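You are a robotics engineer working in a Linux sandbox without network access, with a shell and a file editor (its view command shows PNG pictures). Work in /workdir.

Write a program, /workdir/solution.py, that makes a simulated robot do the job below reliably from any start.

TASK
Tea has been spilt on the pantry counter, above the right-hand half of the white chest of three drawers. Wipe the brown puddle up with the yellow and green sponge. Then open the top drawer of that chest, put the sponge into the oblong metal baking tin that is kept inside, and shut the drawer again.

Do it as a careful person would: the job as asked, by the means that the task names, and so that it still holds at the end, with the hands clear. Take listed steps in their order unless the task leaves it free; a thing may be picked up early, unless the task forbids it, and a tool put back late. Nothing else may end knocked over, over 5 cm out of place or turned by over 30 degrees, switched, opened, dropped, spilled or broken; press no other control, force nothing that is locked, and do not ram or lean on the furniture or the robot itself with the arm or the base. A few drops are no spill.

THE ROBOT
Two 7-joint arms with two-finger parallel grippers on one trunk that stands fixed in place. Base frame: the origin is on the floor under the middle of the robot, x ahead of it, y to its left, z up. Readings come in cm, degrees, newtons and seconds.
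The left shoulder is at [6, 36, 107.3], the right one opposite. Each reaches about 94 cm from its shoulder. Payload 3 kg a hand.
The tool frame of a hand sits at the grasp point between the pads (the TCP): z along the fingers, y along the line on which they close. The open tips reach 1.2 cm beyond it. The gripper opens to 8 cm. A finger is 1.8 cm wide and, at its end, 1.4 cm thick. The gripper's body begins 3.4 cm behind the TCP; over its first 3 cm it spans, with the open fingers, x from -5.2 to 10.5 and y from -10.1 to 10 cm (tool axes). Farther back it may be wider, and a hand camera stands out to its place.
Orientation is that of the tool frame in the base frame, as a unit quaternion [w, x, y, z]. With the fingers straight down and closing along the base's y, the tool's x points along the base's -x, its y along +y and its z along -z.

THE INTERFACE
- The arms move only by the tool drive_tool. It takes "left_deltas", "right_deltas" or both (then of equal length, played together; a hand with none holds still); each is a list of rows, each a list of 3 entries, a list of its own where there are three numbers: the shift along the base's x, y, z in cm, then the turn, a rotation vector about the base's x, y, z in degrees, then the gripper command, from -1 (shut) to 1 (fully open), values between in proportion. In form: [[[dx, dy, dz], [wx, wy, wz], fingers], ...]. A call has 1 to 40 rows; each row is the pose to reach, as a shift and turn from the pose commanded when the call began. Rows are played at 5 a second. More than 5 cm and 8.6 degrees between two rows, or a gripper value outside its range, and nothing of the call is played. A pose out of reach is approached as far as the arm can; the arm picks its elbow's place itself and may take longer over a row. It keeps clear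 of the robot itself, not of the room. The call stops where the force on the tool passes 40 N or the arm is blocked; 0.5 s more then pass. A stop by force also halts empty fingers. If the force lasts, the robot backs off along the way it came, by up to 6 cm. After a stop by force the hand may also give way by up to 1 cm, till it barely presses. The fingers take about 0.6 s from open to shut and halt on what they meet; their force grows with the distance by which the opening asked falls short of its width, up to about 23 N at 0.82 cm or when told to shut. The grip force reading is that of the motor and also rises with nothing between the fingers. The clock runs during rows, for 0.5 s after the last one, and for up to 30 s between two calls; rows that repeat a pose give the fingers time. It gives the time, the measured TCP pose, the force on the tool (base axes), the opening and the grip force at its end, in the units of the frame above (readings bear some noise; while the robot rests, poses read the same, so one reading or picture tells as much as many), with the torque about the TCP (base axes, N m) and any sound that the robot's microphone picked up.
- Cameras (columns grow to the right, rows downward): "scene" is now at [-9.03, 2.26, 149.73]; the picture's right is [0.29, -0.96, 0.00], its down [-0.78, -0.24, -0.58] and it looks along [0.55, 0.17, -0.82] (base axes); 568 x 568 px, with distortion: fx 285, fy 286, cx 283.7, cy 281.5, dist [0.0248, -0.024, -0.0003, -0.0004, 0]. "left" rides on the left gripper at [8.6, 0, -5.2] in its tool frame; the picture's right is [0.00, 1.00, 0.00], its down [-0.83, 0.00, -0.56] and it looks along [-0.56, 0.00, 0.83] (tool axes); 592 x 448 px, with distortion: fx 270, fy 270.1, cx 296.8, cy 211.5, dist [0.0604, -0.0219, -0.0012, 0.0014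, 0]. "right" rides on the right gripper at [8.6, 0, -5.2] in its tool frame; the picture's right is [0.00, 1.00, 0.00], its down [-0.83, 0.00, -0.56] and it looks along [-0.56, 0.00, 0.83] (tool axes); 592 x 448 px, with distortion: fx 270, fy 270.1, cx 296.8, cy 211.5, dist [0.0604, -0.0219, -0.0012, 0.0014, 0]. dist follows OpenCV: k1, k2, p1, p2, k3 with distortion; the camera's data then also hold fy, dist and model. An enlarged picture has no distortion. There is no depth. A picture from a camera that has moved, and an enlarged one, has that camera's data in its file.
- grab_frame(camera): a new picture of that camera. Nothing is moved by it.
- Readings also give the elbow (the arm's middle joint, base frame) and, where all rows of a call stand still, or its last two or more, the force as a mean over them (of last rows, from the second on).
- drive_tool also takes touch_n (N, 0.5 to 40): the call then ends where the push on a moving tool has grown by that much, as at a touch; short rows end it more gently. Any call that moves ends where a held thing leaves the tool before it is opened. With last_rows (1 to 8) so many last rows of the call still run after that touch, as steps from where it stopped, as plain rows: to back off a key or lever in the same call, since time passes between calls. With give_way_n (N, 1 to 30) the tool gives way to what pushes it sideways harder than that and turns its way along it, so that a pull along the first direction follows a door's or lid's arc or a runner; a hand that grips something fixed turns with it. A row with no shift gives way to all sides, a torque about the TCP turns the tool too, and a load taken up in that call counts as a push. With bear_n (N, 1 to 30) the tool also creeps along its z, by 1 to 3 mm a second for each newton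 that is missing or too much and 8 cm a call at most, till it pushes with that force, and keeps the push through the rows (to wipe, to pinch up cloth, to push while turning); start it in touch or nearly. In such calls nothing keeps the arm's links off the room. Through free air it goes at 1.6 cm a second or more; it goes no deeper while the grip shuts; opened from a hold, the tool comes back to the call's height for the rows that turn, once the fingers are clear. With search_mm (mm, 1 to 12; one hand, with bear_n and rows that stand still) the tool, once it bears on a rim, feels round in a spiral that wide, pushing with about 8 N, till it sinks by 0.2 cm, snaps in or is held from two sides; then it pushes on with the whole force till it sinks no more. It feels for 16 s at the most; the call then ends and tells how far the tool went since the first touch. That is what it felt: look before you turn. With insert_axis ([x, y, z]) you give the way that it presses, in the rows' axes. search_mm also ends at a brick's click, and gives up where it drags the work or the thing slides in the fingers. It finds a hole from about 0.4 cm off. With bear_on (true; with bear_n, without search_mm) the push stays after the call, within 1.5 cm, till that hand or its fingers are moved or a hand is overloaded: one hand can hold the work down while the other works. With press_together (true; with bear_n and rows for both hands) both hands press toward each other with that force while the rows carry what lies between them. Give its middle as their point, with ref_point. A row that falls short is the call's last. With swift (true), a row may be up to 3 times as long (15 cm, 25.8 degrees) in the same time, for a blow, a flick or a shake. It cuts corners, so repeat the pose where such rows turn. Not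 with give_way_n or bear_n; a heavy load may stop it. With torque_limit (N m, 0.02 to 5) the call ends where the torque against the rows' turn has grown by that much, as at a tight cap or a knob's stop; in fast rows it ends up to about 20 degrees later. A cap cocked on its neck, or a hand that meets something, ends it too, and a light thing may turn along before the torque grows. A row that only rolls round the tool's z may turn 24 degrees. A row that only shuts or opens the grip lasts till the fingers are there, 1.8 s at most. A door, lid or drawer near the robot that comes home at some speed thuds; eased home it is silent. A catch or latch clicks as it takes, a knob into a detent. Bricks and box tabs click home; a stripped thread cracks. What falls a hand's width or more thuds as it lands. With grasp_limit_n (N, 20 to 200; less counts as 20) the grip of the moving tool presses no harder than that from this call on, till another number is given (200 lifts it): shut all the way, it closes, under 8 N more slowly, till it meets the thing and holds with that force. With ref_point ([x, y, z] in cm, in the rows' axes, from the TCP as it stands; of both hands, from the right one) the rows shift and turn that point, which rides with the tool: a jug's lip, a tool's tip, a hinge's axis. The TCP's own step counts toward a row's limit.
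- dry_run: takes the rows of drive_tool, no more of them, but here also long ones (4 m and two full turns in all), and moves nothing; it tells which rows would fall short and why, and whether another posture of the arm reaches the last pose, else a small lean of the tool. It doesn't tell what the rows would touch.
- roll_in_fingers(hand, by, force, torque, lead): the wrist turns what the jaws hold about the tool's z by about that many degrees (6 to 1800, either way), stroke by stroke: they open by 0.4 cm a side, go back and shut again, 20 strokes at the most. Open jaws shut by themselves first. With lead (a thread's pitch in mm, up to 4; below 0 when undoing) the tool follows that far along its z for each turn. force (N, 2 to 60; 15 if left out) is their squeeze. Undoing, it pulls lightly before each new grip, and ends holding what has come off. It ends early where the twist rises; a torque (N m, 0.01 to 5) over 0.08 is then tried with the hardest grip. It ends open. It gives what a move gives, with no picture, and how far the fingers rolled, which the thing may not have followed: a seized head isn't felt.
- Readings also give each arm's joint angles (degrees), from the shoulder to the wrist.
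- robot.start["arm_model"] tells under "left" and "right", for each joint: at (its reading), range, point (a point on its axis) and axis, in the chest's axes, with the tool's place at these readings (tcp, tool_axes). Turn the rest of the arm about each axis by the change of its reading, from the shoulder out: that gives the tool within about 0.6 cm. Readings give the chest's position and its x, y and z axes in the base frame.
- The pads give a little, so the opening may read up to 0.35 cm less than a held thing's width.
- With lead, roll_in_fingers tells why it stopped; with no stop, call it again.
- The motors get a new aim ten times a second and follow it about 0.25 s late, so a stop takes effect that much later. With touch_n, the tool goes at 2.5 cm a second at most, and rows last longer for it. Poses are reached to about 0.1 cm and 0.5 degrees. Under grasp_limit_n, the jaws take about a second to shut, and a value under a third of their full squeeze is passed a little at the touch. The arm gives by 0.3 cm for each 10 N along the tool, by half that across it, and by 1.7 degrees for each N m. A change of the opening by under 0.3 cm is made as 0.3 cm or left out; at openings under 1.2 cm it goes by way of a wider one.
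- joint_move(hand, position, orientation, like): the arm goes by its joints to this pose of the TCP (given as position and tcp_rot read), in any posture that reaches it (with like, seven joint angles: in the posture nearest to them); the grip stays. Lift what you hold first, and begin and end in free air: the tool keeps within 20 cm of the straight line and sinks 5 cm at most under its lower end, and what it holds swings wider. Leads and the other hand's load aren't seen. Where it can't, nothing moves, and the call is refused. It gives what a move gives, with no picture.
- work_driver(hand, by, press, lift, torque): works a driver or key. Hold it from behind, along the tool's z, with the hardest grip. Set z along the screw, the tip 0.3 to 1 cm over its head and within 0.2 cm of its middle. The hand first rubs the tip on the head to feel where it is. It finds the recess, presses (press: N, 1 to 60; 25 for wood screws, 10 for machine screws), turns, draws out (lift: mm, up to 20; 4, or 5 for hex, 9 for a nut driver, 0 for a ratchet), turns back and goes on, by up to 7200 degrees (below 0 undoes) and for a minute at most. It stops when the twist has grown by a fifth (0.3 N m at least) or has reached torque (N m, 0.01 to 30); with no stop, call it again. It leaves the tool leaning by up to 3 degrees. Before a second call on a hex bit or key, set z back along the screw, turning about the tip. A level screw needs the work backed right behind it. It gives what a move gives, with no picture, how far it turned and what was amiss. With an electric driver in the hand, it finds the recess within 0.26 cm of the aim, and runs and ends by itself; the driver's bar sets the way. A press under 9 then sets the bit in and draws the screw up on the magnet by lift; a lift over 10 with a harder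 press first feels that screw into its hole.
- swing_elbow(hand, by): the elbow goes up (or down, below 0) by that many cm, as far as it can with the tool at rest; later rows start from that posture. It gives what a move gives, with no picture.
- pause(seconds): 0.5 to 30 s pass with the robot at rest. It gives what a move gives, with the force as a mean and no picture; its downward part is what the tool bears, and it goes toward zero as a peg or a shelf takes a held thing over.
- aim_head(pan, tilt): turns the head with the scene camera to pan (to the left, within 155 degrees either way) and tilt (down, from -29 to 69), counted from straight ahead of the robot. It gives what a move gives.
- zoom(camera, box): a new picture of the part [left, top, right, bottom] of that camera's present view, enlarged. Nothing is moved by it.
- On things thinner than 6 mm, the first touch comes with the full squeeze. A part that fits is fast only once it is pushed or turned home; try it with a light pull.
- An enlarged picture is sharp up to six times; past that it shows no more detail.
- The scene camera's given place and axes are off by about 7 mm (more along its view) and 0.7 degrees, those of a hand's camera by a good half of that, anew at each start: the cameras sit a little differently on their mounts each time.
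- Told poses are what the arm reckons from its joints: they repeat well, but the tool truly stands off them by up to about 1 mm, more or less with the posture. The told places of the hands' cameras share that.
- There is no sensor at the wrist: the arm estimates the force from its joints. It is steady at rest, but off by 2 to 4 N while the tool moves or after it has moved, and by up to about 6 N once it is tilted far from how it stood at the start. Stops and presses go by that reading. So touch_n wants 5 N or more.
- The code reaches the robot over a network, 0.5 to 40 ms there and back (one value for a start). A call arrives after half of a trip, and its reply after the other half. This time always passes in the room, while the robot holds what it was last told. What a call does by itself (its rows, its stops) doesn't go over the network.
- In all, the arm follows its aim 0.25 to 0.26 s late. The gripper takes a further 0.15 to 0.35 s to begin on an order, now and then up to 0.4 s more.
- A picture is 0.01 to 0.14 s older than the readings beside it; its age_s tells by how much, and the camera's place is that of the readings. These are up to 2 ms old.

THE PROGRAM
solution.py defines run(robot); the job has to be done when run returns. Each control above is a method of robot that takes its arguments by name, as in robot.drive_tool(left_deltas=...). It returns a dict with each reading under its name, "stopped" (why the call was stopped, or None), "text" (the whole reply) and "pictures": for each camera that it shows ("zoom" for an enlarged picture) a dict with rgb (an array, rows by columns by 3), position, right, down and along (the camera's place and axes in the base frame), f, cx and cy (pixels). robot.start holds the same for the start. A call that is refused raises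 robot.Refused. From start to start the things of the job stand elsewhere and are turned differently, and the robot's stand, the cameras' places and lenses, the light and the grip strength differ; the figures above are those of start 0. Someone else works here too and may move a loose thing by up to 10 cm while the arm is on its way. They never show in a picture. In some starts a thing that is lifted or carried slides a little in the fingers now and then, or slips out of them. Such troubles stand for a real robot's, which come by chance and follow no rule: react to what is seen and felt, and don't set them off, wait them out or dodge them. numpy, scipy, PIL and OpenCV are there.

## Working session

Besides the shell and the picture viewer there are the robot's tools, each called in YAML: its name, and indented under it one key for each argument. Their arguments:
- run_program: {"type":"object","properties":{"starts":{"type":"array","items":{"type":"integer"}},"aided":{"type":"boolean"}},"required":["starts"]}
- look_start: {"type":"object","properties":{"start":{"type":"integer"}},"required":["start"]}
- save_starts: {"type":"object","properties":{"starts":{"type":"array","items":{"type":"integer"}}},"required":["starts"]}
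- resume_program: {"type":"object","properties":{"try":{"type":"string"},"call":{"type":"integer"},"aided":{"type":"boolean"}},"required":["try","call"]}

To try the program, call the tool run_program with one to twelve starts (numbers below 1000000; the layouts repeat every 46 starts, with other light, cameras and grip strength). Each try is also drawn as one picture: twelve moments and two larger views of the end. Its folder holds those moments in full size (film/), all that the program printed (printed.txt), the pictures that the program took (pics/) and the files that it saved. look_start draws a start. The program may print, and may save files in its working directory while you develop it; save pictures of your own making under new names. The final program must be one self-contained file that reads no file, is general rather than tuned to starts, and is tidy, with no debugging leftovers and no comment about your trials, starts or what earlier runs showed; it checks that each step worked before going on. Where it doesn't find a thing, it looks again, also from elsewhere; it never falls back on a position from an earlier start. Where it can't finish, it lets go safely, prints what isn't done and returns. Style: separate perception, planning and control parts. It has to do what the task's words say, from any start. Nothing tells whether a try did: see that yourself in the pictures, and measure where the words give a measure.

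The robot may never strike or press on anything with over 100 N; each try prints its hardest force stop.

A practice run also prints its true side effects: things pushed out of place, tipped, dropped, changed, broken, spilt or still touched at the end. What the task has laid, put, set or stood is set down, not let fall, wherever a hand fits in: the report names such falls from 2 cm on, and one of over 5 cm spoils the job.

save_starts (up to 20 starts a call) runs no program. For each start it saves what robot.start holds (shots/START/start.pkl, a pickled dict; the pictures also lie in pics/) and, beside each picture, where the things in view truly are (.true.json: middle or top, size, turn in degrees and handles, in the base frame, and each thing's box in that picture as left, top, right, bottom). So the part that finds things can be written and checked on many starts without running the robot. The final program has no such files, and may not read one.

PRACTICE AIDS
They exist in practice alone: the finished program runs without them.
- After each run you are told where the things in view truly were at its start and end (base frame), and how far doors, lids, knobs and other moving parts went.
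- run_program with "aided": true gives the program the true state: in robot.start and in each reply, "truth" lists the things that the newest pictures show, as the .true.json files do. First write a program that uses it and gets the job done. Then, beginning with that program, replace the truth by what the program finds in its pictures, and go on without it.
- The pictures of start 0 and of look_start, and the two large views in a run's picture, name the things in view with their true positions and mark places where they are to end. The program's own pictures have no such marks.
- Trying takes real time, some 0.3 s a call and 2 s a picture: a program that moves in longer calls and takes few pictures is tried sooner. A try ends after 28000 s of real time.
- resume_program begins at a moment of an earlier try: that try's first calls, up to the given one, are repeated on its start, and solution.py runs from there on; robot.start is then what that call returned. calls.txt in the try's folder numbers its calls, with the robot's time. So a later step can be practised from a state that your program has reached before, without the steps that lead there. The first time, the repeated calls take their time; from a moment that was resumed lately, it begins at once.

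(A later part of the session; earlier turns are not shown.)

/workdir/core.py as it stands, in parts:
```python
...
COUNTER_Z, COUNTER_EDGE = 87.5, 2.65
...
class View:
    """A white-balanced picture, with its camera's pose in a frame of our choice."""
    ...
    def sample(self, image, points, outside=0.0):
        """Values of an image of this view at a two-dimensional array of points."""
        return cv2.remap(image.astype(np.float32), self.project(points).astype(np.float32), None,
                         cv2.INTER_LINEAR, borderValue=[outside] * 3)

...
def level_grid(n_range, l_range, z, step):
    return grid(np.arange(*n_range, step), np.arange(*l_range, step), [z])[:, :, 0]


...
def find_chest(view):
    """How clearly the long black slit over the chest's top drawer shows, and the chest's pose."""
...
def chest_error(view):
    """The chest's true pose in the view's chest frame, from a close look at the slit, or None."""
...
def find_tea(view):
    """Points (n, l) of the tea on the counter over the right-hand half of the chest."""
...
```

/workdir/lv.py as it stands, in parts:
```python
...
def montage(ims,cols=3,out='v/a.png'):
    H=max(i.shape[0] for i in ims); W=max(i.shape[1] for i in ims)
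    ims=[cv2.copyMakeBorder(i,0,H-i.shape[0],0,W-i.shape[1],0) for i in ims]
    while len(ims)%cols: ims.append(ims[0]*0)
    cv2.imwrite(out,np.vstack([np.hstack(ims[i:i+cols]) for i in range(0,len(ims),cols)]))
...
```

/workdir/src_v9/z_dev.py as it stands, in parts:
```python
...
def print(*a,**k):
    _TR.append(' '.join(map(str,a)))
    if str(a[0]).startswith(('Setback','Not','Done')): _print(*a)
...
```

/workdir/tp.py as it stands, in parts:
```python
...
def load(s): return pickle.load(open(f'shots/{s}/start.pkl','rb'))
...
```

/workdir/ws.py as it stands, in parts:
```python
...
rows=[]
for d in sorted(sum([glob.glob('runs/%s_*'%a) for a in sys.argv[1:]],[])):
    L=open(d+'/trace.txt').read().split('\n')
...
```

run_program:
  starts: [917497,706923,577469,443088,772305,56786,367344,65621,322885,634060,69582,914951]

```text
start 917497: the program ran to its end; ended at 310 s after 114 calls; force stops 0; side effects: none; picture: runs/048_start917497/film.png
truly, at the start (base frame, cm): sponge middle [64.6, 23.3, 89.1]; top pantry drawer middle [67.5, 32.3, 67.0], slid to 0.0 (shut 0.0, open 29.6); loaf pan middle [89.4, 23.2, 64.4], turned -135.0 degrees; black tea box middle [50.8, 48.7, 90.3], turned -130.0 degrees; wooden tray middle [56.0, 51.1, 90.4], turned -135.0 degrees; chai tea box middle [44.1, 55.4, 90.3], turned -136.0 degrees; lemon tea box middle [58.5, 56.4, 90.3], turned -133.0 degrees; mint tea box middle [51.7, 63.1, 90.3], turned -139.0 degrees; kettle switch middle [75.7, 34.2, 91.3], turned to 0.0 degrees (shut 0.0, open 14.0); kettle plug middle [84.8, 55.2, 103.0], turned -45.0 degrees; kettle lid middle [86.3, 31.1, 109.0], turned to -0.0 degrees (shut 0.0, open 82.0); kettle middle [84.2, 29.1, 98.9], turned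 -135.0 degrees; kettle cord middle [87.9, 41.8, 89.7]; kettle base middle [86.5, 31.3, 88.6], turned -135.0 degrees
truly, at the end (base frame, cm): sponge middle [86.5, 25.9, 63.4]; top pantry drawer middle [67.5, 32.3, 67.0], slid to 0.0 (shut 0.0, open 29.6); loaf pan middle [89.4, 23.2, 64.4], turned -135.0 degrees; chai tea box middle [44.1, 55.4, 90.3], turned -136.0 degrees; black tea box middle [50.8, 48.7, 90.3], turned -130.0 degrees; microwave timer dial middle [61.0, -54.8, 101.2], turned to 0.0 degrees (shut 0.0, open 180.0); wooden tray middle [56.0, 51.1, 90.4], turned -135.0 degrees; microwave start button middle [60.3, -56.6, 94.9], slid to -0.0 (shut 0.0, open 0.3); mint tea box middle [51.7, 63.1, 90.3], turned -139.0 degrees; microwave stop button middle [62.9, -54.0, 94.9], slid to -0.0 (shut 0.0, open 0.3); lemon tea box middle [58.5, 56.4, 90.3], turned -133.0 degrees; slotted wooden block middle [52.9, -72.7, 97.5], turned -139.0 degrees
truly, parts that move: top pantry drawer slides from 0 (shut) to 296 (open) mm: 0 at the start, 0 to 223.1 on the way, 0 at the end; kettle switch turns from 0 (shut) to 14 (open) degrees: 0 at the start, 0 to 0 on the way, 0 at the end; kettle lid turns from 0 (shut) to 82 (open) degrees: -0 at the start, -0 to -0 on the way, -0 at the end; microwave timer dial turns from 0 (shut) to 180 (open) degrees: 0 at the start, 0 to 0 on the way, 0 at the end; microwave stop button slides from 0 (shut) to 3 (open) mm: -0 at the start, -0 to -0 on the way, -0 at the end; microwave door turns from 0 (shut) to 95 (open) degrees: 0 at the start, 0 to 0 on the way, 0 at the end; microwave start button slides from 0 (shut) to 3 (open) mm: -0 at the start, -0 to -0 on the way, -0 at the end; rice cooker cook button slides from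 0 (shut) to 3 (open) mm: -0 at the start, -0 to -0 on the way, -0 at the end
Done.

start 706923: the program ran to its end; ended at 314 s after 120 calls; force stops 0; side effects: none; picture: runs/048_start706923/film.png
truly, at the start (base frame, cm): sponge middle [65.1, 21.6, 89.1]; top pantry drawer middle [67.5, 32.3, 67.0], slid to 0.0 (shut 0.0, open 29.6); loaf pan middle [89.4, 23.1, 64.4], turned -135.0 degrees; black tea box middle [50.8, 48.7, 90.3], turned -130.0 degrees; chai tea box middle [44.1, 55.4, 90.3], turned -136.0 degrees; wooden tray middle [56.0, 51.1, 90.4], turned -135.0 degrees; lemon tea box middle [58.5, 56.4, 90.3], turned -133.0 degrees; mint tea box middle [51.8, 63.1, 90.3], turned -139.0 degrees; toaster browning dial middle [92.7, -20.0, 91.3], turned to 100.0 degrees (shut 0.0, open 250.0); toaster cancel button middle [95.4, -14.6, 91.3], slid to -0.0 (shut 0.0, open 0.2); microwave door middle [77.3, -41.2, 98.7], turned to 0.0 degrees (shut 0.0, open 95.0); rice cooker cook button middle [100.1, 12.2, 100.0], slid to -0.0 (shut 0.0, open 0.3); toaster lever middle [104.0, -21.5, 100.1], slid to -0.0 (shut 0.0, open 7.6); kettle lid middle [86.3, 31.0, 109.0], turned to -0.0 degrees (shut 0.0, open 82.0); kettle switch middle [75.7, 34.2, 91.3], turned to 0.0 degrees (shut 0.0, open 14.0); kettle middle [84.3, 29.1, 98.9], turned -135.0 degrees
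truly, at the end (base frame, cm): sponge middle [86.6, 25.7, 63.4]; top pantry drawer middle [67.5, 32.3, 67.0], slid to 0.0 (shut 0.0, open 29.6); loaf pan middle [89.4, 23.1, 64.4], turned -135.0 degrees; chai tea box middle [44.1, 55.4, 90.3], turned -136.0 degrees; black tea box middle [50.8, 48.7, 90.3], turned -130.0 degrees; microwave timer dial middle [61.0, -54.8, 101.2], turned to 0.0 degrees (shut 0.0, open 180.0); wooden tray middle [56.0, 51.1, 90.4], turned -135.0 degrees; microwave start button middle [60.3, -56.6, 94.9], slid to -0.0 (shut 0.0, open 0.3); mint tea box middle [51.8, 63.1, 90.3], turned -139.0 degrees; microwave stop button middle [62.9, -54.0, 94.9], slid to -0.0 (shut 0.0, open 0.3); lemon tea box middle [58.5, 56.4, 90.3], turned -133.0 degrees; slotted wooden block middle [52.8, -72.7, 97.5], turned -139.0 degrees
truly, parts that move: top pantry drawer slides from 0 (shut) to 296 (open) mm: 0 at the start, 0 to 223.3 on the way, 0 at the end; toaster browning dial turns from 0 (shut) to 250 (open) degrees: 100 at the start, 100 to 100 on the way, 100 at the end; toaster cancel button slides from 0 (shut) to 2 (open) mm: -0 at the start, -0 to -0 on the way, -0 at the end; microwave door turns from 0 (shut) to 95 (open) degrees: 0 at the start, 0 to 0 on the way, 0 at the end; rice cooker cook button slides from 0 (shut) to 3 (open) mm: -0 at the start, -0 to -0 on the way, -0 at the end; toaster lever slides from 0 (shut) to 76 (open) mm: -0 at the start, -0 to -0 on the way, -0 at the end; kettle lid turns from 0 (shut) to 82 (open) degrees: -0 at the start, -0 to -0 on the way, -0 at the end; kettle switch turns from 0 (shut) to 14 (open) degrees: 0 at the start, 0 to 0 on the way, 0 at the end
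Done.

start 577469: the program ran to its end; ended at 299 s after 110 calls; force stops 0; side effects: none; picture: runs/048_start577469/film.png
truly, at the start (base frame, cm): sponge middle [71.1, 15.9, 89.1]; top pantry drawer middle [74.5, 25.3, 67.0], slid to 0.0 (shut 0.0, open 29.6); loaf pan middle [96.4, 16.1, 64.4], turned -135.0 degrees; black tea box middle [57.9, 41.7, 90.3], turned -130.0 degrees; chai tea box middle [51.2, 48.4, 90.3], turned -136.0 degrees; wooden tray middle [63.1, 44.0, 90.4], turned -135.0 degrees; lemon tea box middle [65.5, 49.3, 90.3], turned -133.0 degrees; mint tea box middle [58.8, 56.0, 90.3], turned -139.0 degrees; kettle switch middle [82.8, 27.2, 91.3], turned to 0.0 degrees (shut 0.0, open 14.0); kettle plug middle [91.9, 48.1, 103.0], turned -45.0 degrees; kettle lid middle [93.3, 24.0, 109.0], turned to -0.0 degrees (shut 0.0, open 82.0); kettle middle [91.3, 22.0, 98.9], turned -135.0 degrees
truly, at the end (base frame, cm): sponge middle [95.1, 17.2, 63.4]; top pantry drawer middle [74.5, 25.3, 67.0], slid to 0.0 (shut 0.0, open 29.6); loaf pan middle [96.4, 16.1, 64.4], turned -135.0 degrees; chai tea box middle [51.2, 48.4, 90.3], turned -136.0 degrees; black tea box middle [57.9, 41.7, 90.3], turned -130.0 degrees; wooden tray middle [63.1, 44.0, 90.4], turned -135.0 degrees; mint tea box middle [58.8, 56.0, 90.3], turned -139.0 degrees; lemon tea box middle [65.5, 49.3, 90.3], turned -133.0 degrees; microwave timer dial middle [68.1, -61.9, 101.2], turned to 0.0 degrees (shut 0.0, open 180.0)
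truly, parts that move: top pantry drawer slides from 0 (shut) to 296 (open) mm: 0 at the start, 0 to 288.5 on the way, 0 at the end; kettle switch turns from 0 (shut) to 14 (open) degrees: 0 at the start, 0 to 0 on the way, 0 at the end; kettle lid turns from 0 (shut) to 82 (open) degrees: -0 at the start, -0 to -0 on the way, -0 at the end; microwave timer dial turns from 0 (shut) to 180 (open) degrees: 0 at the start, 0 to 0 on the way, 0 at the end; microwave stop button slides from 0 (shut) to 3 (open) mm: -0 at the start, -0 to -0 on the way, -0 at the end; microwave door turns from 0 (shut) to 95 (open) degrees: 0 at the start, 0 to 0 on the way, 0 at the end; microwave start button slides from 0 (shut) to 3 (open) mm: -0 at the start, -0 to -0 on the way, -0 at the end; rice cooker cook button slides from 0 (shut) to 3 (open) mm: -0 at the start, -0 to -0 on the way, -0 at the end
Done.

start 443088: the program ran to its end; ended at 213 s after 82 calls; force stops 0; side effects: none; picture: runs/048_start443088/film.png
truly, at the start (base frame, cm): sponge middle [56.9, 24.0, 89.1]; top pantry drawer middle [60.4, 32.3, 67.0], slid to 0.0 (shut 0.0, open 29.6); loaf pan middle [82.3, 23.1, 64.4], turned -135.0 degrees; black tea box middle [43.8, 48.7, 90.3], turned -130.0 degrees; wooden tray middle [48.9, 51.1, 90.4], turned -135.0 degrees; lemon tea box middle [51.4, 56.4, 90.3], turned -133.0 degrees; chai tea box middle [37.1, 55.4, 90.3], turned -136.0 degrees; mint tea box middle [44.7, 63.1, 90.3], turned -139.0 degrees; kettle plug middle [77.8, 55.2, 103.0], turned -45.0 degrees; kettle lid middle [79.2, 31.0, 109.0], turned to -0.0 degrees (shut 0.0, open 82.0); kettle switch middle [68.7, 34.2, 91.3], turned to 0.0 degrees (shut 0.0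, open 14.0); kettle middle [77.2, 29.1, 98.9], turned -135.0 degrees; kettle cord middle [80.8, 41.8, 89.7]
truly, at the end (base frame, cm): sponge middle [59.5, 22.2, 89.1]; top pantry drawer middle [60.4, 32.3, 67.0], slid to -0.0 (shut 0.0, open 29.6); loaf pan middle [82.3, 23.1, 64.4], turned -135.0 degrees; microwave timer dial middle [53.9, -54.8, 101.2], turned to 0.0 degrees (shut 0.0, open 180.0); black tea box middle [43.8, 48.7, 90.3], turned -130.0 degrees; chai tea box middle [37.1, 55.4, 90.3], turned -136.0 degrees; microwave start button middle [53.2, -56.6, 94.9], slid to -0.0 (shut 0.0, open 0.3); wooden tray middle [48.9, 51.1, 90.4], turned -135.0 degrees; microwave stop button middle [55.8, -54.0, 94.9], slid to -0.0 (shut 0.0, open 0.3); lemon tea box middle [51.4, 56.4, 90.3], turned -133.0 degrees; mint tea box middle [44.7, 63.1, 90.3], turned -139.0 degrees; slotted wooden block middle [45.8, -72.7, 97.5], turned -139.0 degrees; microwave door middle [70.2, -41.2, 98.7], turned to 0.0 degrees (shut 0.0, open 95.0)
truly, parts that move: top pantry drawer slides from 0 (shut) to 296 (open) mm: 0 at the start, 0 to 122.1 on the way, -0 at the end; kettle lid turns from 0 (shut) to 82 (open) degrees: -0 at the start, -0 to -0 on the way, -0 at the end; kettle switch turns from 0 (shut) to 14 (open) degrees: 0 at the start, 0 to 0 on the way, 0 at the end; microwave door turns from 0 (shut) to 95 (open) degrees: 0 at the start, 0 to 0 on the way, 0 at the end; microwave timer dial turns from 0 (shut) to 180 (open) degrees: 0 at the start, 0 to 0 on the way, 0 at the end; microwave start button slides from 0 (shut) to 3 (open) mm: -0 at the start, -0 to -0 on the way, -0 at the end; microwave stop button slides from 0 (shut) to 3 (open) mm: -0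 at the start, -0 to -0 on the way, -0 at the end; toaster browning dial turns from 0 (shut) to 250 (open) degrees: 100 at the start, 100 to 100 on the way, 100 at the end
Not done: put the sponge into the tin (neither hand finds a way to take the sponge there).

start 772305: the program ran to its end; ended at 303 s after 113 calls; force stops 0; side effects: none; picture: runs/048_start772305/film.png
truly, at the start (base frame, cm): sponge middle [72.9, 14.9, 89.1]; top pantry drawer middle [74.5, 25.3, 67.0], slid to 0.0 (shut 0.0, open 29.6); loaf pan middle [96.4, 16.1, 64.4], turned -135.0 degrees; black tea box middle [57.9, 41.7, 90.3], turned -130.0 degrees; chai tea box middle [51.2, 48.4, 90.3], turned -136.0 degrees; wooden tray middle [63.1, 44.0, 90.4], turned -135.0 degrees; lemon tea box middle [65.5, 49.3, 90.3], turned -133.0 degrees; mint tea box middle [58.8, 56.0, 90.3], turned -139.0 degrees; microwave door middle [84.4, -48.3, 98.7], turned to 0.0 degrees (shut 0.0, open 95.0); kettle switch middle [82.8, 27.2, 91.3], turned to 0.0 degrees (shut 0.0, open 14.0)
truly, at the end (base frame, cm): sponge middle [93.8, 18.8, 63.4]; top pantry drawer middle [74.5, 25.3, 67.0], slid to 0.0 (shut 0.0, open 29.6); loaf pan middle [96.4, 16.1, 64.4], turned -135.0 degrees; chai tea box middle [51.2, 48.4, 90.3], turned -136.0 degrees; black tea box middle [57.9, 41.7, 90.3], turned -130.0 degrees; wooden tray middle [63.1, 44.0, 90.4], turned -135.0 degrees; mint tea box middle [58.8, 56.0, 90.3], turned -139.0 degrees; lemon tea box middle [65.5, 49.3, 90.3], turned -133.0 degrees; microwave timer dial middle [68.1, -61.9, 101.2], turned to 0.0 degrees (shut 0.0, open 180.0)
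truly, parts that move: top pantry drawer slides from 0 (shut) to 296 (open) mm: 0 at the start, 0 to 288.8 on the way, 0 at the end; microwave door turns from 0 (shut) to 95 (open) degrees: 0 at the start, 0 to 0 on the way, 0 at the end; kettle switch turns from 0 (shut) to 14 (open) degrees: 0 at the start, 0 to 0 on the way, 0 at the end; kettle lid turns from 0 (shut) to 82 (open) degrees: -0 at the start, -0 to -0 on the way, -0 at the end; rice cooker cook button slides from 0 (shut) to 3 (open) mm: -0 at the start, -0 to -0 on the way, -0 at the end; toaster cancel button slides from 0 (shut) to 2 (open) mm: -0 at the start, -0 to -0 on the way, -0 at the end; toaster browning dial turns from 0 (shut) to 250 (open) degrees: 100 at the start, 100 to 100 on the way, 100 at the end; rice cooker stop button slides from 0 (shut) to 3 (open) mm: -0 at the start, -0 to -0 on the way, -0 at the end
Done.

start 56786: the program ran to its end; ended at 311 s after 112 calls; force stops 0; side effects: none; picture: runs/048_start56786/film.png
truly, at the start (base frame, cm): sponge middle [70.6, 15.1, 89.1]; top pantry drawer middle [74.5, 25.2, 67.0], slid to 0.0 (shut 0.0, open 29.6); loaf pan middle [96.4, 16.1, 64.4], turned -135.0 degrees; black tea box middle [57.9, 41.6, 90.3], turned -130.0 degrees; chai tea box middle [51.2, 48.4, 90.3], turned -136.0 degrees; wooden tray middle [63.1, 44.0, 90.4], turned -135.0 degrees; lemon tea box middle [65.5, 49.3, 90.3], turned -133.0 degrees; mint tea box middle [58.8, 56.0, 90.3], turned -139.0 degrees; kettle switch middle [82.8, 27.2, 91.3], turned to 0.0 degrees (shut 0.0, open 14.0)
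truly, at the end (base frame, cm): sponge middle [95.5, 17.5, 63.4]; top pantry drawer middle [74.5, 25.2, 67.0], slid to 0.0 (shut 0.0, open 29.6); loaf pan middle [96.4, 16.1, 64.4], turned -135.0 degrees; chai tea box middle [51.2, 48.4, 90.3], turned -136.0 degrees; black tea box middle [57.9, 41.6, 90.3], turned -130.0 degrees; wooden tray middle [63.1, 44.0, 90.4], turned -135.0 degrees; mint tea box middle [58.8, 56.0, 90.3], turned -139.0 degrees; lemon tea box middle [65.5, 49.3, 90.3], turned -133.0 degrees; microwave timer dial middle [68.1, -61.9, 101.2], turned to 0.0 degrees (shut 0.0, open 180.0)
truly, parts that move: top pantry drawer slides from 0 (shut) to 296 (open) mm: 0 at the start, 0 to 290.8 on the way, 0 at the end; kettle switch turns from 0 (shut) to 14 (open) degrees: 0 at the start, 0 to 0 on the way, 0 at the end; microwave door turns from 0 (shut) to 95 (open) degrees: 0 at the start, 0 to 0 on the way, 0 at the end; toaster browning dial turns from 0 (shut) to 250 (open) degrees: 100 at the start, 100 to 100 on the way, 100 at the end; kettle lid turns from 0 (shut) to 82 (open) degrees: -0 at the start, -0 to -0 on the way, -0 at the end; rice cooker cook button slides from 0 (shut) to 3 (open) mm: -0 at the start, -0 to -0 on the way, -0 at the end; toaster cancel button slides from 0 (shut) to 2 (open) mm: -0 at the start, -0 to -0 on the way, -0 at the end; rice cooker stop button slides from 0 (shut) to 3 (open) mm: -0 at the start, -0 to -0 on the way, -0 at the end
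Done.

start 367344: the program ran to its end; ended at 325 s after 125 calls; force stops 0; side effects: none; picture: runs/048_start367344/film.png
truly, at the start (base frame, cm): sponge middle [63.1, -18.1, 89.1]; top pantry drawer middle [70.6, -14.9, 67.0], slid to 0.0 (shut 0.0, open 29.6); loaf pan middle [79.6, -36.8, 64.4], turned 180.0 degrees; black tea box middle [70.4, 8.5, 90.3], turned -175.0 degrees; wooden tray middle [75.7, 6.5, 90.4], turned -180.0 degrees; chai tea box middle [70.4, 18.0, 90.3], turned 179.0 degrees; lemon tea box middle [81.2, 8.5, 90.3], turned -178.0 degrees; mint tea box middle [81.2, 18.0, 90.3], turned 176.0 degrees; kettle switch middle [77.8, -19.3, 91.3], turned to 0.0 degrees (shut 0.0, open 14.0); toaster cancel button middle [57.1, -67.8, 91.3], slid to -0.0 (shut 0.0, open 0.2); toaster browning dial middle [51.4, -69.7, 91.3], turned to 100.0 degrees (shut 0.0, open 250.0); rice cooker cook button middle [79.4, -52.2, 100.0], slid to -0.0 (shut 0.0, open 0.3); kettle lid middle [83.0, -29.1, 109.0], turned to -0.0 degrees (shut 0.0, open 82.0); kettle middle [80.2, -29.0, 98.9], turned 180.0 degrees; microwave door middle [25.5, -73.8, 98.7], turned to 0.0 degrees (shut 0.0, open 95.0); kettle plug middle [99.0, -11.0, 103.0], turned -90.0 degrees
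truly, at the end (base frame, cm): sponge middle [79.2, -36.3, 63.4]; top pantry drawer middle [70.6, -14.9, 67.0], slid to 0.0 (shut 0.0, open 29.6); loaf pan middle [79.5, -36.8, 64.4], turned 180.0 degrees; microwave door middle [25.5, -73.8, 98.7], turned to 0.0 degrees (shut 0.0, open 95.0); toaster browning dial middle [51.4, -69.7, 91.3], turned to 100.0 degrees (shut 0.0, open 250.0); toaster cancel button middle [57.1, -67.8, 91.3], slid to -0.0 (shut 0.0, open 0.2)
truly, parts that move: top pantry drawer slides from 0 (shut) to 296 (open) mm: 0 at the start, 0 to 296 on the way, 0 at the end; kettle switch turns from 0 (shut) to 14 (open) degrees: 0 at the start, 0 to 0 on the way, 0 at the end; toaster cancel button slides from 0 (shut) to 2 (open) mm: -0 at the start, -0 to -0 on the way, -0 at the end; toaster browning dial turns from 0 (shut) to 250 (open) degrees: 100 at the start, 100 to 100 on the way, 100 at the end; rice cooker cook button slides from 0 (shut) to 3 (open) mm: -0 at the start, -0 to -0 on the way, -0 at the end; kettle lid turns from 0 (shut) to 82 (open) degrees: -0 at the start, -0 to -0 on the way, -0 at the end; microwave door turns from 0 (shut) to 95 (open) degrees: 0 at the start, 0 to 0 on the way, 0 at the end; toaster lever slides from 0 (shut) to 76 (open) mm: -0 at the start, -0 to -0 on the way, -0 at the end
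Done.

start 65621: the program ran to its end; ended at 306 s after 112 calls; force stops 0; side effects: none; picture: runs/048_start65621/film.png
truly, at the start (base frame, cm): sponge middle [73.4, 14.4, 89.1]; top pantry drawer middle [74.5, 25.2, 67.0], slid to 0.0 (shut 0.0, open 29.6); loaf pan middle [96.4, 16.1, 64.4], turned -135.0 degrees; black tea box middle [57.9, 41.6, 90.3], turned -130.0 degrees; chai tea box middle [51.2, 48.4, 90.3], turned -136.0 degrees; wooden tray middle [63.1, 44.0, 90.4], turned -135.0 degrees; lemon tea box middle [65.5, 49.3, 90.3], turned -133.0 degrees; mint tea box middle [58.8, 56.0, 90.3], turned -139.0 degrees; kettle switch middle [82.8, 27.2, 91.3], turned to 0.0 degrees (shut 0.0, open 14.0); toaster browning dial middle [99.8, -27.1, 91.3], turned to 100.0 degrees (shut 0.0, open 250.0); toaster cancel button middle [102.5, -21.7, 91.3], slid to -0.0 (shut 0.0, open 0.2); microwave door middle [84.4, -48.3, 98.7], turned to 0.0 degrees (shut 0.0, open 95.0); kettle lid middle [93.3, 24.0, 109.0], turned to -0.0 degrees (shut 0.0, open 82.0); kettle middle [91.3, 22.0, 98.9], turned -135.0 degrees
truly, at the end (base frame, cm): sponge middle [93.9, 18.8, 63.4]; top pantry drawer middle [74.5, 25.2, 67.0], slid to 0.0 (shut 0.0, open 29.6); loaf pan middle [96.4, 16.1, 64.4], turned -135.0 degrees; chai tea box middle [51.2, 48.4, 90.3], turned -136.0 degrees; black tea box middle [57.9, 41.6, 90.3], turned -130.0 degrees; mint tea box middle [58.8, 56.0, 90.3], turned -139.0 degrees; wooden tray middle [63.1, 44.0, 90.4], turned -135.0 degrees; lemon tea box middle [65.5, 49.3, 90.3], turned -133.0 degrees; microwave timer dial middle [68.1, -61.9, 101.2], turned to 0.0 degrees (shut 0.0, open 180.0)
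truly, parts that move: top pantry drawer slides from 0 (shut) to 296 (open) mm: 0 at the start, 0 to 291.1 on the way, 0 at the end; kettle switch turns from 0 (shut) to 14 (open) degrees: 0 at the start, 0 to 0 on the way, 0 at the end; toaster browning dial turns from 0 (shut) to 250 (open) degrees: 100 at the start, 100 to 100 on the way, 100 at the end; toaster cancel button slides from 0 (shut) to 2 (open) mm: -0 at the start, -0 to -0 on the way, -0 at the end; microwave door turns from 0 (shut) to 95 (open) degrees: 0 at the start, 0 to 0 on the way, 0 at the end; kettle lid turns from 0 (shut) to 82 (open) degrees: -0 at the start, -0 to -0 on the way, -0 at the end; rice cooker cook button slides from 0 (shut) to 3 (open) mm: -0 at the start, -0 to -0 on the way, -0 at the end; rice cooker stop button slides from 0 (shut) to 3 (open) mm: -0 at the start, -0 to -0 on the way, -0 at the end
Done.

start 322885: the program ran to its end; ended at 308 s after 110 calls; force stops 0; side effects: none; picture: runs/048_start322885/film.png
truly, at the start (base frame, cm): sponge middle [72.9, 14.9, 89.1]; top pantry drawer middle [74.5, 25.2, 67.0], slid to 0.0 (shut 0.0, open 29.6); loaf pan middle [96.4, 16.1, 64.4], turned -135.0 degrees; chai tea box middle [51.2, 48.4, 90.3], turned -136.0 degrees; black tea box middle [57.9, 41.6, 90.3], turned -130.0 degrees; wooden tray middle [63.1, 44.0, 90.4], turned -135.0 degrees; mint tea box middle [58.8, 56.0, 90.3], turned -139.0 degrees; lemon tea box middle [65.5, 49.3, 90.3], turned -133.0 degrees; kettle switch middle [82.8, 27.2, 91.3], turned to 0.0 degrees (shut 0.0, open 14.0)
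truly, at the end (base frame, cm): sponge middle [94.0, 18.5, 63.4]; top pantry drawer middle [74.5, 25.2, 67.0], slid to 0.0 (shut 0.0, open 29.6); loaf pan middle [96.4, 16.1, 64.4], turned -135.0 degrees; chai tea box middle [51.2, 48.4, 90.3], turned -136.0 degrees; black tea box middle [57.9, 41.6, 90.3], turned -130.0 degrees; wooden tray middle [63.1, 44.0, 90.4], turned -135.0 degrees; mint tea box middle [58.8, 56.0, 90.3], turned -139.0 degrees; lemon tea box middle [65.5, 49.3, 90.3], turned -133.0 degrees; microwave timer dial middle [68.1, -61.9, 101.2], turned to 0.0 degrees (shut 0.0, open 180.0)
truly, parts that move: top pantry drawer slides from 0 (shut) to 296 (open) mm: 0 at the start, 0 to 290.1 on the way, 0 at the end; kettle switch turns from 0 (shut) to 14 (open) degrees: 0 at the start, 0 to 0 on the way, 0 at the end; microwave timer dial turns from 0 (shut) to 180 (open) degrees: 0 at the start, 0 to 0 on the way, 0 at the end; microwave door turns from 0 (shut) to 95 (open) degrees: 0 at the start, 0 to 0 on the way, 0 at the end; microwave stop button slides from 0 (shut) to 3 (open) mm: -0 at the start, -0 to -0 on the way, -0 at the end; microwave start button slides from 0 (shut) to 3 (open) mm: -0 at the start, -0 to -0 on the way, -0 at the end; kettle lid turns from 0 (shut) to 82 (open) degrees: -0 at the start, -0 to -0 on the way, -0 at the end; rice cooker cook button slides from 0 (shut) to 3 (open) mm: -0 at the start, -0 to -0 on the way, -0 at the end
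Done.

start 634060: the program ran to its end; ended at 306 s after 115 calls; force stops 0; side effects: none; picture: runs/048_start634060/film.png
truly, at the start (base frame, cm): sponge middle [64.6, 22.0, 89.1]; top pantry drawer middle [67.5, 32.3, 67.0], slid to 0.0 (shut 0.0, open 29.6); loaf pan middle [89.4, 23.2, 64.4], turned -135.0 degrees; black tea box middle [50.8, 48.7, 90.3], turned -130.0 degrees; wooden tray middle [56.0, 51.1, 90.4], turned -135.0 degrees; chai tea box middle [44.1, 55.4, 90.3], turned -136.0 degrees; lemon tea box middle [58.5, 56.4, 90.3], turned -133.0 degrees; mint tea box middle [51.7, 63.1, 90.3], turned -139.0 degrees; kettle switch middle [75.7, 34.2, 91.3], turned to 0.0 degrees (shut 0.0, open 14.0); kettle lid middle [86.3, 31.1, 109.0], turned to -0.0 degrees (shut 0.0, open 82.0); kettle plug middle [84.8, 55.2, 103.0], turned -45.0 degrees; kettle middle [84.2, 29.1, 98.9], turned -135.0 degrees
truly, at the end (base frame, cm): sponge middle [88.4, 23.7, 63.4]; top pantry drawer middle [67.4, 32.3, 67.0], slid to 0.08 (shut 0.0, open 29.6); loaf pan middle [89.3, 23.1, 64.4], turned -135.0 degrees; chai tea box middle [44.1, 55.4, 90.3], turned -136.0 degrees; black tea box middle [50.8, 48.7, 90.3], turned -130.0 degrees; microwave timer dial middle [61.0, -54.8, 101.2], turned to 0.0 degrees (shut 0.0, open 180.0); wooden tray middle [56.0, 51.1, 90.4], turned -135.0 degrees; microwave start button middle [60.3, -56.6, 94.9], slid to -0.0 (shut 0.0, open 0.3); mint tea box middle [51.7, 63.1, 90.3], turned -139.0 degrees; microwave stop button middle [62.9, -54.0, 94.9], slid to -0.0 (shut 0.0, open 0.3); lemon tea box middle [58.5, 56.4, 90.3], turned -133.0 degrees; slotted wooden block middle [52.9, -72.7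, 97.5], turned -139.0 degrees
truly, parts that move: top pantry drawer slides from 0 (shut) to 296 (open) mm: 0 at the start, 0 to 214.4 on the way, 0.8 at the end; kettle switch turns from 0 (shut) to 14 (open) degrees: 0 at the start, 0 to 0 on the way, 0 at the end; kettle lid turns from 0 (shut) to 82 (open) degrees: -0 at the start, -0 to -0 on the way, -0 at the end; microwave timer dial turns from 0 (shut) to 180 (open) degrees: 0 at the start, 0 to 0 on the way, 0 at the end; microwave door turns from 0 (shut) to 95 (open) degrees: 0 at the start, 0 to 0 on the way, 0 at the end; microwave stop button slides from 0 (shut) to 3 (open) mm: -0 at the start, -0 to -0 on the way, -0 at the end; microwave start button slides from 0 (shut) to 3 (open) mm: -0 at the start, -0 to -0 on the way, -0 at the end; rice cooker cook button slides from 0 (shut) to 3 (open) mm: -0 at the start, -0 to -0 on the way, -0 at the end
Done.

start 69582: the program ran to its end; ended at 315 s after 117 calls; force stops 0; side effects: none; picture: runs/048_start69582/film.png
truly, at the start (base frame, cm): sponge middle [66.4, 23.3, 89.1]; top pantry drawer middle [67.5, 32.3, 67.0], slid to 0.0 (shut 0.0, open 29.6); loaf pan middle [89.4, 23.1, 64.4], turned -135.0 degrees; black tea box middle [50.8, 48.7, 90.3], turned -130.0 degrees; chai tea box middle [44.1, 55.4, 90.3], turned -136.0 degrees; wooden tray middle [56.0, 51.1, 90.4], turned -135.0 degrees; lemon tea box middle [58.5, 56.4, 90.3], turned -133.0 degrees; mint tea box middle [51.8, 63.1, 90.3], turned -139.0 degrees; toaster browning dial middle [92.7, -20.0, 91.3], turned to 100.0 degrees (shut 0.0, open 250.0); toaster cancel button middle [95.4, -14.6, 91.3], slid to -0.0 (shut 0.0, open 0.2); kettle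 lid middle [86.3, 31.0, 109.0], turned to -0.0 degrees (shut 0.0, open 82.0); rice cooker cook button middle [100.1, 12.2, 100.0], slid to -0.0 (shut 0.0, open 0.3); kettle middle [84.3, 29.1, 98.9], turned -135.0 degrees; microwave door middle [77.3, -41.2, 98.7], turned to 0.0 degrees (shut 0.0, open 95.0); kettle switch middle [75.7, 34.2, 91.3], turned to 0.0 degrees (shut 0.0, open 14.0)
truly, at the end (base frame, cm): sponge middle [87.0, 25.7, 63.4]; top pantry drawer middle [67.5, 32.3, 67.0], slid to 0.0 (shut 0.0, open 29.6); loaf pan middle [89.4, 23.1, 64.4], turned -135.0 degrees; chai tea box middle [44.1, 55.4, 90.3], turned -136.0 degrees; black tea box middle [50.8, 48.7, 90.3], turned -130.0 degrees; microwave timer dial middle [61.0, -54.8, 101.2], turned to 0.0 degrees (shut 0.0, open 180.0); microwave start button middle [60.3, -56.6, 94.9], slid to -0.0 (shut 0.0, open 0.3); wooden tray middle [56.0, 51.1, 90.4], turned -135.0 degrees; mint tea box middle [51.8, 63.1, 90.3], turned -139.0 degrees; microwave stop button middle [62.9, -54.0, 94.9], slid to -0.0 (shut 0.0, open 0.3); lemon tea box middle [58.5, 56.4, 90.3], turned -133.0 degrees; slotted wooden block middle [52.8, -72.7, 97.5], turned -139.0 degrees
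truly, parts that move: top pantry drawer slides from 0 (shut) to 296 (open) mm: 0 at the start, 0 to 227.1 on the way, 0 at the end; toaster browning dial turns from 0 (shut) to 250 (open) degrees: 100 at the start, 100 to 100 on the way, 100 at the end; toaster cancel button slides from 0 (shut) to 2 (open) mm: -0 at the start, -0 to -0 on the way, -0 at the end; kettle lid turns from 0 (shut) to 82 (open) degrees: -0 at the start, -0 to -0 on the way, -0 at the end; rice cooker cook button slides from 0 (shut) to 3 (open) mm: -0 at the start, -0 to -0 on the way, -0 at the end; microwave door turns from 0 (shut) to 95 (open) degrees: 0 at the start, 0 to 0 on the way, 0 at the end; kettle switch turns from 0 (shut) to 14 (open) degrees: 0 at the start, 0 to 0 on the way, 0 at the end; microwave stop button slides from 0 (shut) to 3 (open) mm: -0 at the start, -0 to -0 on the way, -0 at the end
Done.

start 914951: the program ran to its end; ended at 313 s after 117 calls; force stops 0; side effects: none; picture: runs/048_start914951/film.png
truly, at the start (base frame, cm): sponge middle [72.9, 14.9, 89.1]; top pantry drawer middle [74.5, 25.2, 67.0], slid to 0.0 (shut 0.0, open 29.6); loaf pan middle [96.4, 16.1, 64.4], turned -135.0 degrees; black tea box middle [57.9, 41.6, 90.3], turned -130.0 degrees; chai tea box middle [51.2, 48.4, 90.3], turned -136.0 degrees; wooden tray middle [63.1, 44.0, 90.4], turned -135.0 degrees; lemon tea box middle [65.5, 49.3, 90.3], turned -133.0 degrees; mint tea box middle [58.8, 56.0, 90.3], turned -139.0 degrees; kettle switch middle [82.8, 27.2, 91.3], turned to 0.0 degrees (shut 0.0, open 14.0); kettle plug middle [91.9, 48.1, 103.0], turned -45.0 degrees
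truly, at the end (base frame, cm): sponge middle [95.1, 17.7, 63.4]; top pantry drawer middle [74.5, 25.2, 67.0], slid to 0.0 (shut 0.0, open 29.6); loaf pan middle [96.4, 16.1, 64.4], turned -135.0 degrees; chai tea box middle [51.2, 48.4, 90.3], turned -136.0 degrees; black tea box middle [57.9, 41.6, 90.3], turned -130.0 degrees; mint tea box middle [58.8, 56.0, 90.3], turned -139.0 degrees; wooden tray middle [63.1, 44.0, 90.4], turned -135.0 degrees; lemon tea box middle [65.5, 49.3, 90.3], turned -133.0 degrees; microwave timer dial middle [68.1, -61.9, 101.2], turned to 0.0 degrees (shut 0.0, open 180.0)
truly, parts that move: top pantry drawer slides from 0 (shut) to 296 (open) mm: 0 at the start, 0 to 290.6 on the way, 0 at the end; kettle switch turns from 0 (shut) to 14 (open) degrees: 0 at the start, 0 to 0 on the way, 0 at the end; microwave timer dial turns from 0 (shut) to 180 (open) degrees: 0 at the start, 0 to 0 on the way, 0 at the end; microwave door turns from 0 (shut) to 95 (open) degrees: 0 at the start, 0 to 0 on the way, 0 at the end; microwave stop button slides from 0 (shut) to 3 (open) mm: -0 at the start, -0 to -0 on the way, -0 at the end; microwave start button slides from 0 (shut) to 3 (open) mm: -0 at the start, -0 to -0 on the way, -0 at the end; kettle lid turns from 0 (shut) to 82 (open) degrees: -0 at the start, -0 to -0 on the way, -0 at the end; rice cooker cook button slides from 0 (shut) to 3 (open) mm: -0 at the start, -0 to -0 on the way, -0 at the end
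Done.
```

```bash
cd /workdir && cmp solution.py final_048.py && echo same; ls runs | tail -13; ls runs/048_start917497/pics | tr '\n' ' '; echo; f=$(ls runs/048_start917497/pics/*.json | tail -1); cat $f | tr -d ' \n' | cut -c1-700; echo; cat lv.py | head -30
```

```text
same
047_start85
048_start322885
048_start367344
048_start443088
048_start56786
048_start577469
048_start634060
048_start65621
048_start69582
048_start706923
048_start772305
048_start914951
048_start917497
000_left.json 000_left.png 000_right.json 000_right.png 000_scene.json 000_scene.png 001_scene.json 001_scene.png 012_right.json 012_right.png 013_right.json 013_right.png 014_right.json 014_right.png 022_left.json 022_left.png 025_left.json 025_left.png 051_left.json 051_left.png 073_left.json 073_left.png 074_left.json 074_left.png 077_left.json 077_left.png 081_left.json 081_left.png 083_left.json 083_left.png 088_left.json 088_left.png 111_left.json 111_left.png 136_right.json 136_right.png 
{"position":[54.97,0.57,107.93],"right":[-0.6986,0.7155,0.0047],"down":[0.4926,0.4762,0.7284],"along":[0.519,0.5112,-0.6851],"f":270.0,"cx":296.8,"cy":211.5,"fy":270.1,"dist":[0.0604,-0.0219,-0.0012,0.0014,0],"model":"radial","age_s":0.029}

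from core import *
import pickle,sys,glob
def rundir(r): return sorted(glob.glob(f'runs/{int(r):03d}_*'))[0] if '_' not in r else 'runs/'+r
def views(r):
    L=pickle.load(open(rundir(r)+'/log.pkl','rb')); out=[]
    for e in L:
        v=View(e['picture']); v.camera=e['camera']; v.blind=np.unpackbits(e['blind'])[:v.grey.size].reshape(v.grey.shape); v.e=e; out.append(v)
    return out
def montage(ims,cols=3,out='v/a.png'):
    H=max(i.shape[0] for i in ims); W=max(i.shape[1] for i in ims)
    ims=[cv2.copyMakeBorder(i,0,H-i.shape[0],0,W-i.shape[1],0) for i in ims]
    while len(ims)%cols: ims.append(ims[0]*0)
    cv2.imwrite(out,np.vstack([np.hstack(ims[i:i+cols]) for i in range(0,len(ims),cols)]))
if __name__=='__main__':
    V=views(sys.argv[1]); ims=[]
    for i in [int(x) for x in sys.argv[2:]] or range(len(V)):
        im=(255*(V[i].picture['rgb'][:,:,::-1]/255.)**.8).astype(np.uint8).copy(); im=cv2.resize(im,None,fx=448/im.shape[0],fy=448/im.shape[0],interpolation=cv2.INTER_AREA); cv2.putText(im,str(i),(5,25),0,0.9,(0,0,255),2); ims.append(im)
    montage(ims)
```

```bash
cd /workdir && export OMP_NUM_THREADS=1 && cat > fv.py <<'E'
from lv import *
import json
def pic(f):
    p=json.load(open(f[:-3]+'json')); p['rgb']=cv2.imread(f)[:,:,::-1]; return p
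ims=[]
for d in sorted(sum([glob.glob('runs/%s_*'%a) for a in sys.argv[1:]],[])):
    F=sorted(glob.glob(d+'/pics/*.png')); S=[f for f in F if 'scene' in f]; H=[f for f in F if 'scene' not in f and '/000_' not in f]
    _,chest=find_chest(View(pic(S[-1])))
    e=chest_error(View(pic(H[0]),chest))
    if e is not None: chest=chest@e
    g=level_grid((2,21),(-27,-8),COUNTER_Z,0.11)[::-1,::-1]; a=[]
    for f in H[1],H[-1]:
        v=View(pic(f),chest); im=v.sample(v.rgb[:,:,::-1],g); im=im/np.percentile(im.reshape(-1,3),65,0)
        im=np.clip((im-1)*(1.8 if f==H[-1] else 1)*200+200,0,255).astype(np.uint8).copy(); cv2.putText(im,d[14:],(3,165),0,0.5,(0,0,255),1); ims.append(im); a.append(round(len(find_tea(v))*.0225,1))
    im=cv2.imread(H[-2])[30:330,146:446]; ims.append((255*(cv2.resize(im,(173,173),interpolation=cv2.INTER_AREA)/255.)**.55).astype(np.uint8))
    print(d[14:],'tea cm2 before/after',a)
montage(ims,9)
E
python3 fv.py 048
```

```text
322885 tea cm2 before/after [54.2, 0.0]
367344 tea cm2 before/after [52.9, 0.0]
443088 tea cm2 before/after [50.6, 0.0]
56786 tea cm2 before/after [54.3, 0.0]
577469 tea cm2 before/after [53.2, 0.0]
634060 tea cm2 before/after [50.0, 0.0]
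65621 tea cm2 before/after [52.6, 0.0]
69582 tea cm2 before/after [52.7, 0.0]
706923 tea cm2 before/after [52.4, 0.0]
772305 tea cm2 before/after [44.7, 0.0]
914951 tea cm2 before/after [48.6, 0.0]
917497 tea cm2 before/after [0.0, 0.0]/workdir/fv.py:13: RuntimeWarning: invalid value encountered in divide
  v=View(pic(f),chest); im=v.sample(v.rgb[:,:,::-1],g); im=im/np.percentile(im.reshape(-1,3),65,0)
/workdir/fv.py:14: RuntimeWarning: invalid value encountered in cast
  im=np.clip((im-1)*(1.8 if f==H[-1] else 1)*200+200,0,255).astype(np.uint8).copy(); cv2.putText(im,d[14:],(3,165),0,0.5,(0,0,255),1); ims.append(im); a.append(round(len(find_tea(v))*.0225,1))
```

View /workdir/v/a.png

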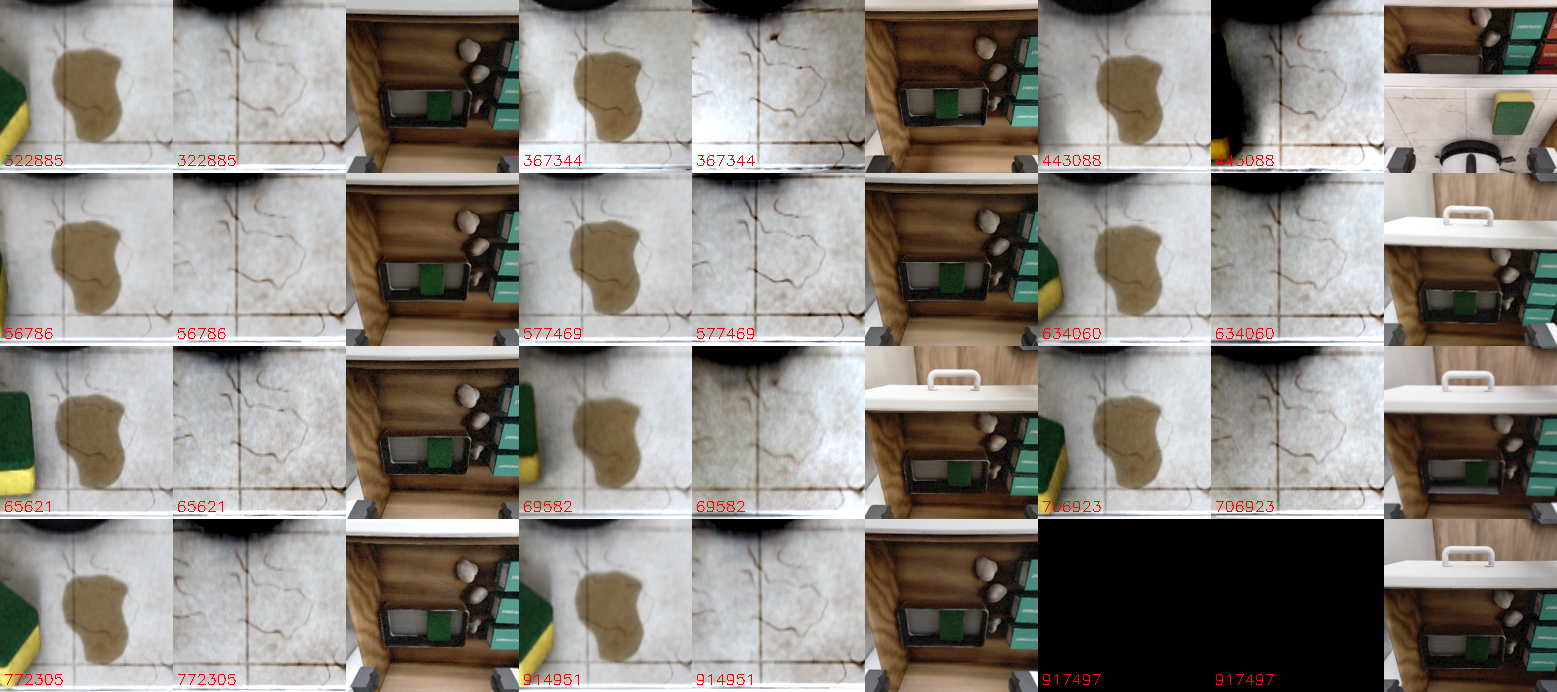

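```bash
cd /workdir && python3 - <<'E'
from lv import *
def H(d): return [f for f in sorted(glob.glob('runs/'+d+'/pics/*.png')) if 'scene' not in f and '/000_' not in f]
a=H('048_start917497'); b=H('048_start367344')
montage([cv2.resize(cv2.imread(f)[110:340,150:450],None,fx=2,fy=2,interpolation=cv2.INTER_CUBIC) for f in (a[1],a[-1],b[1],b[-1])],2)
E
```

```text
(no output)
```

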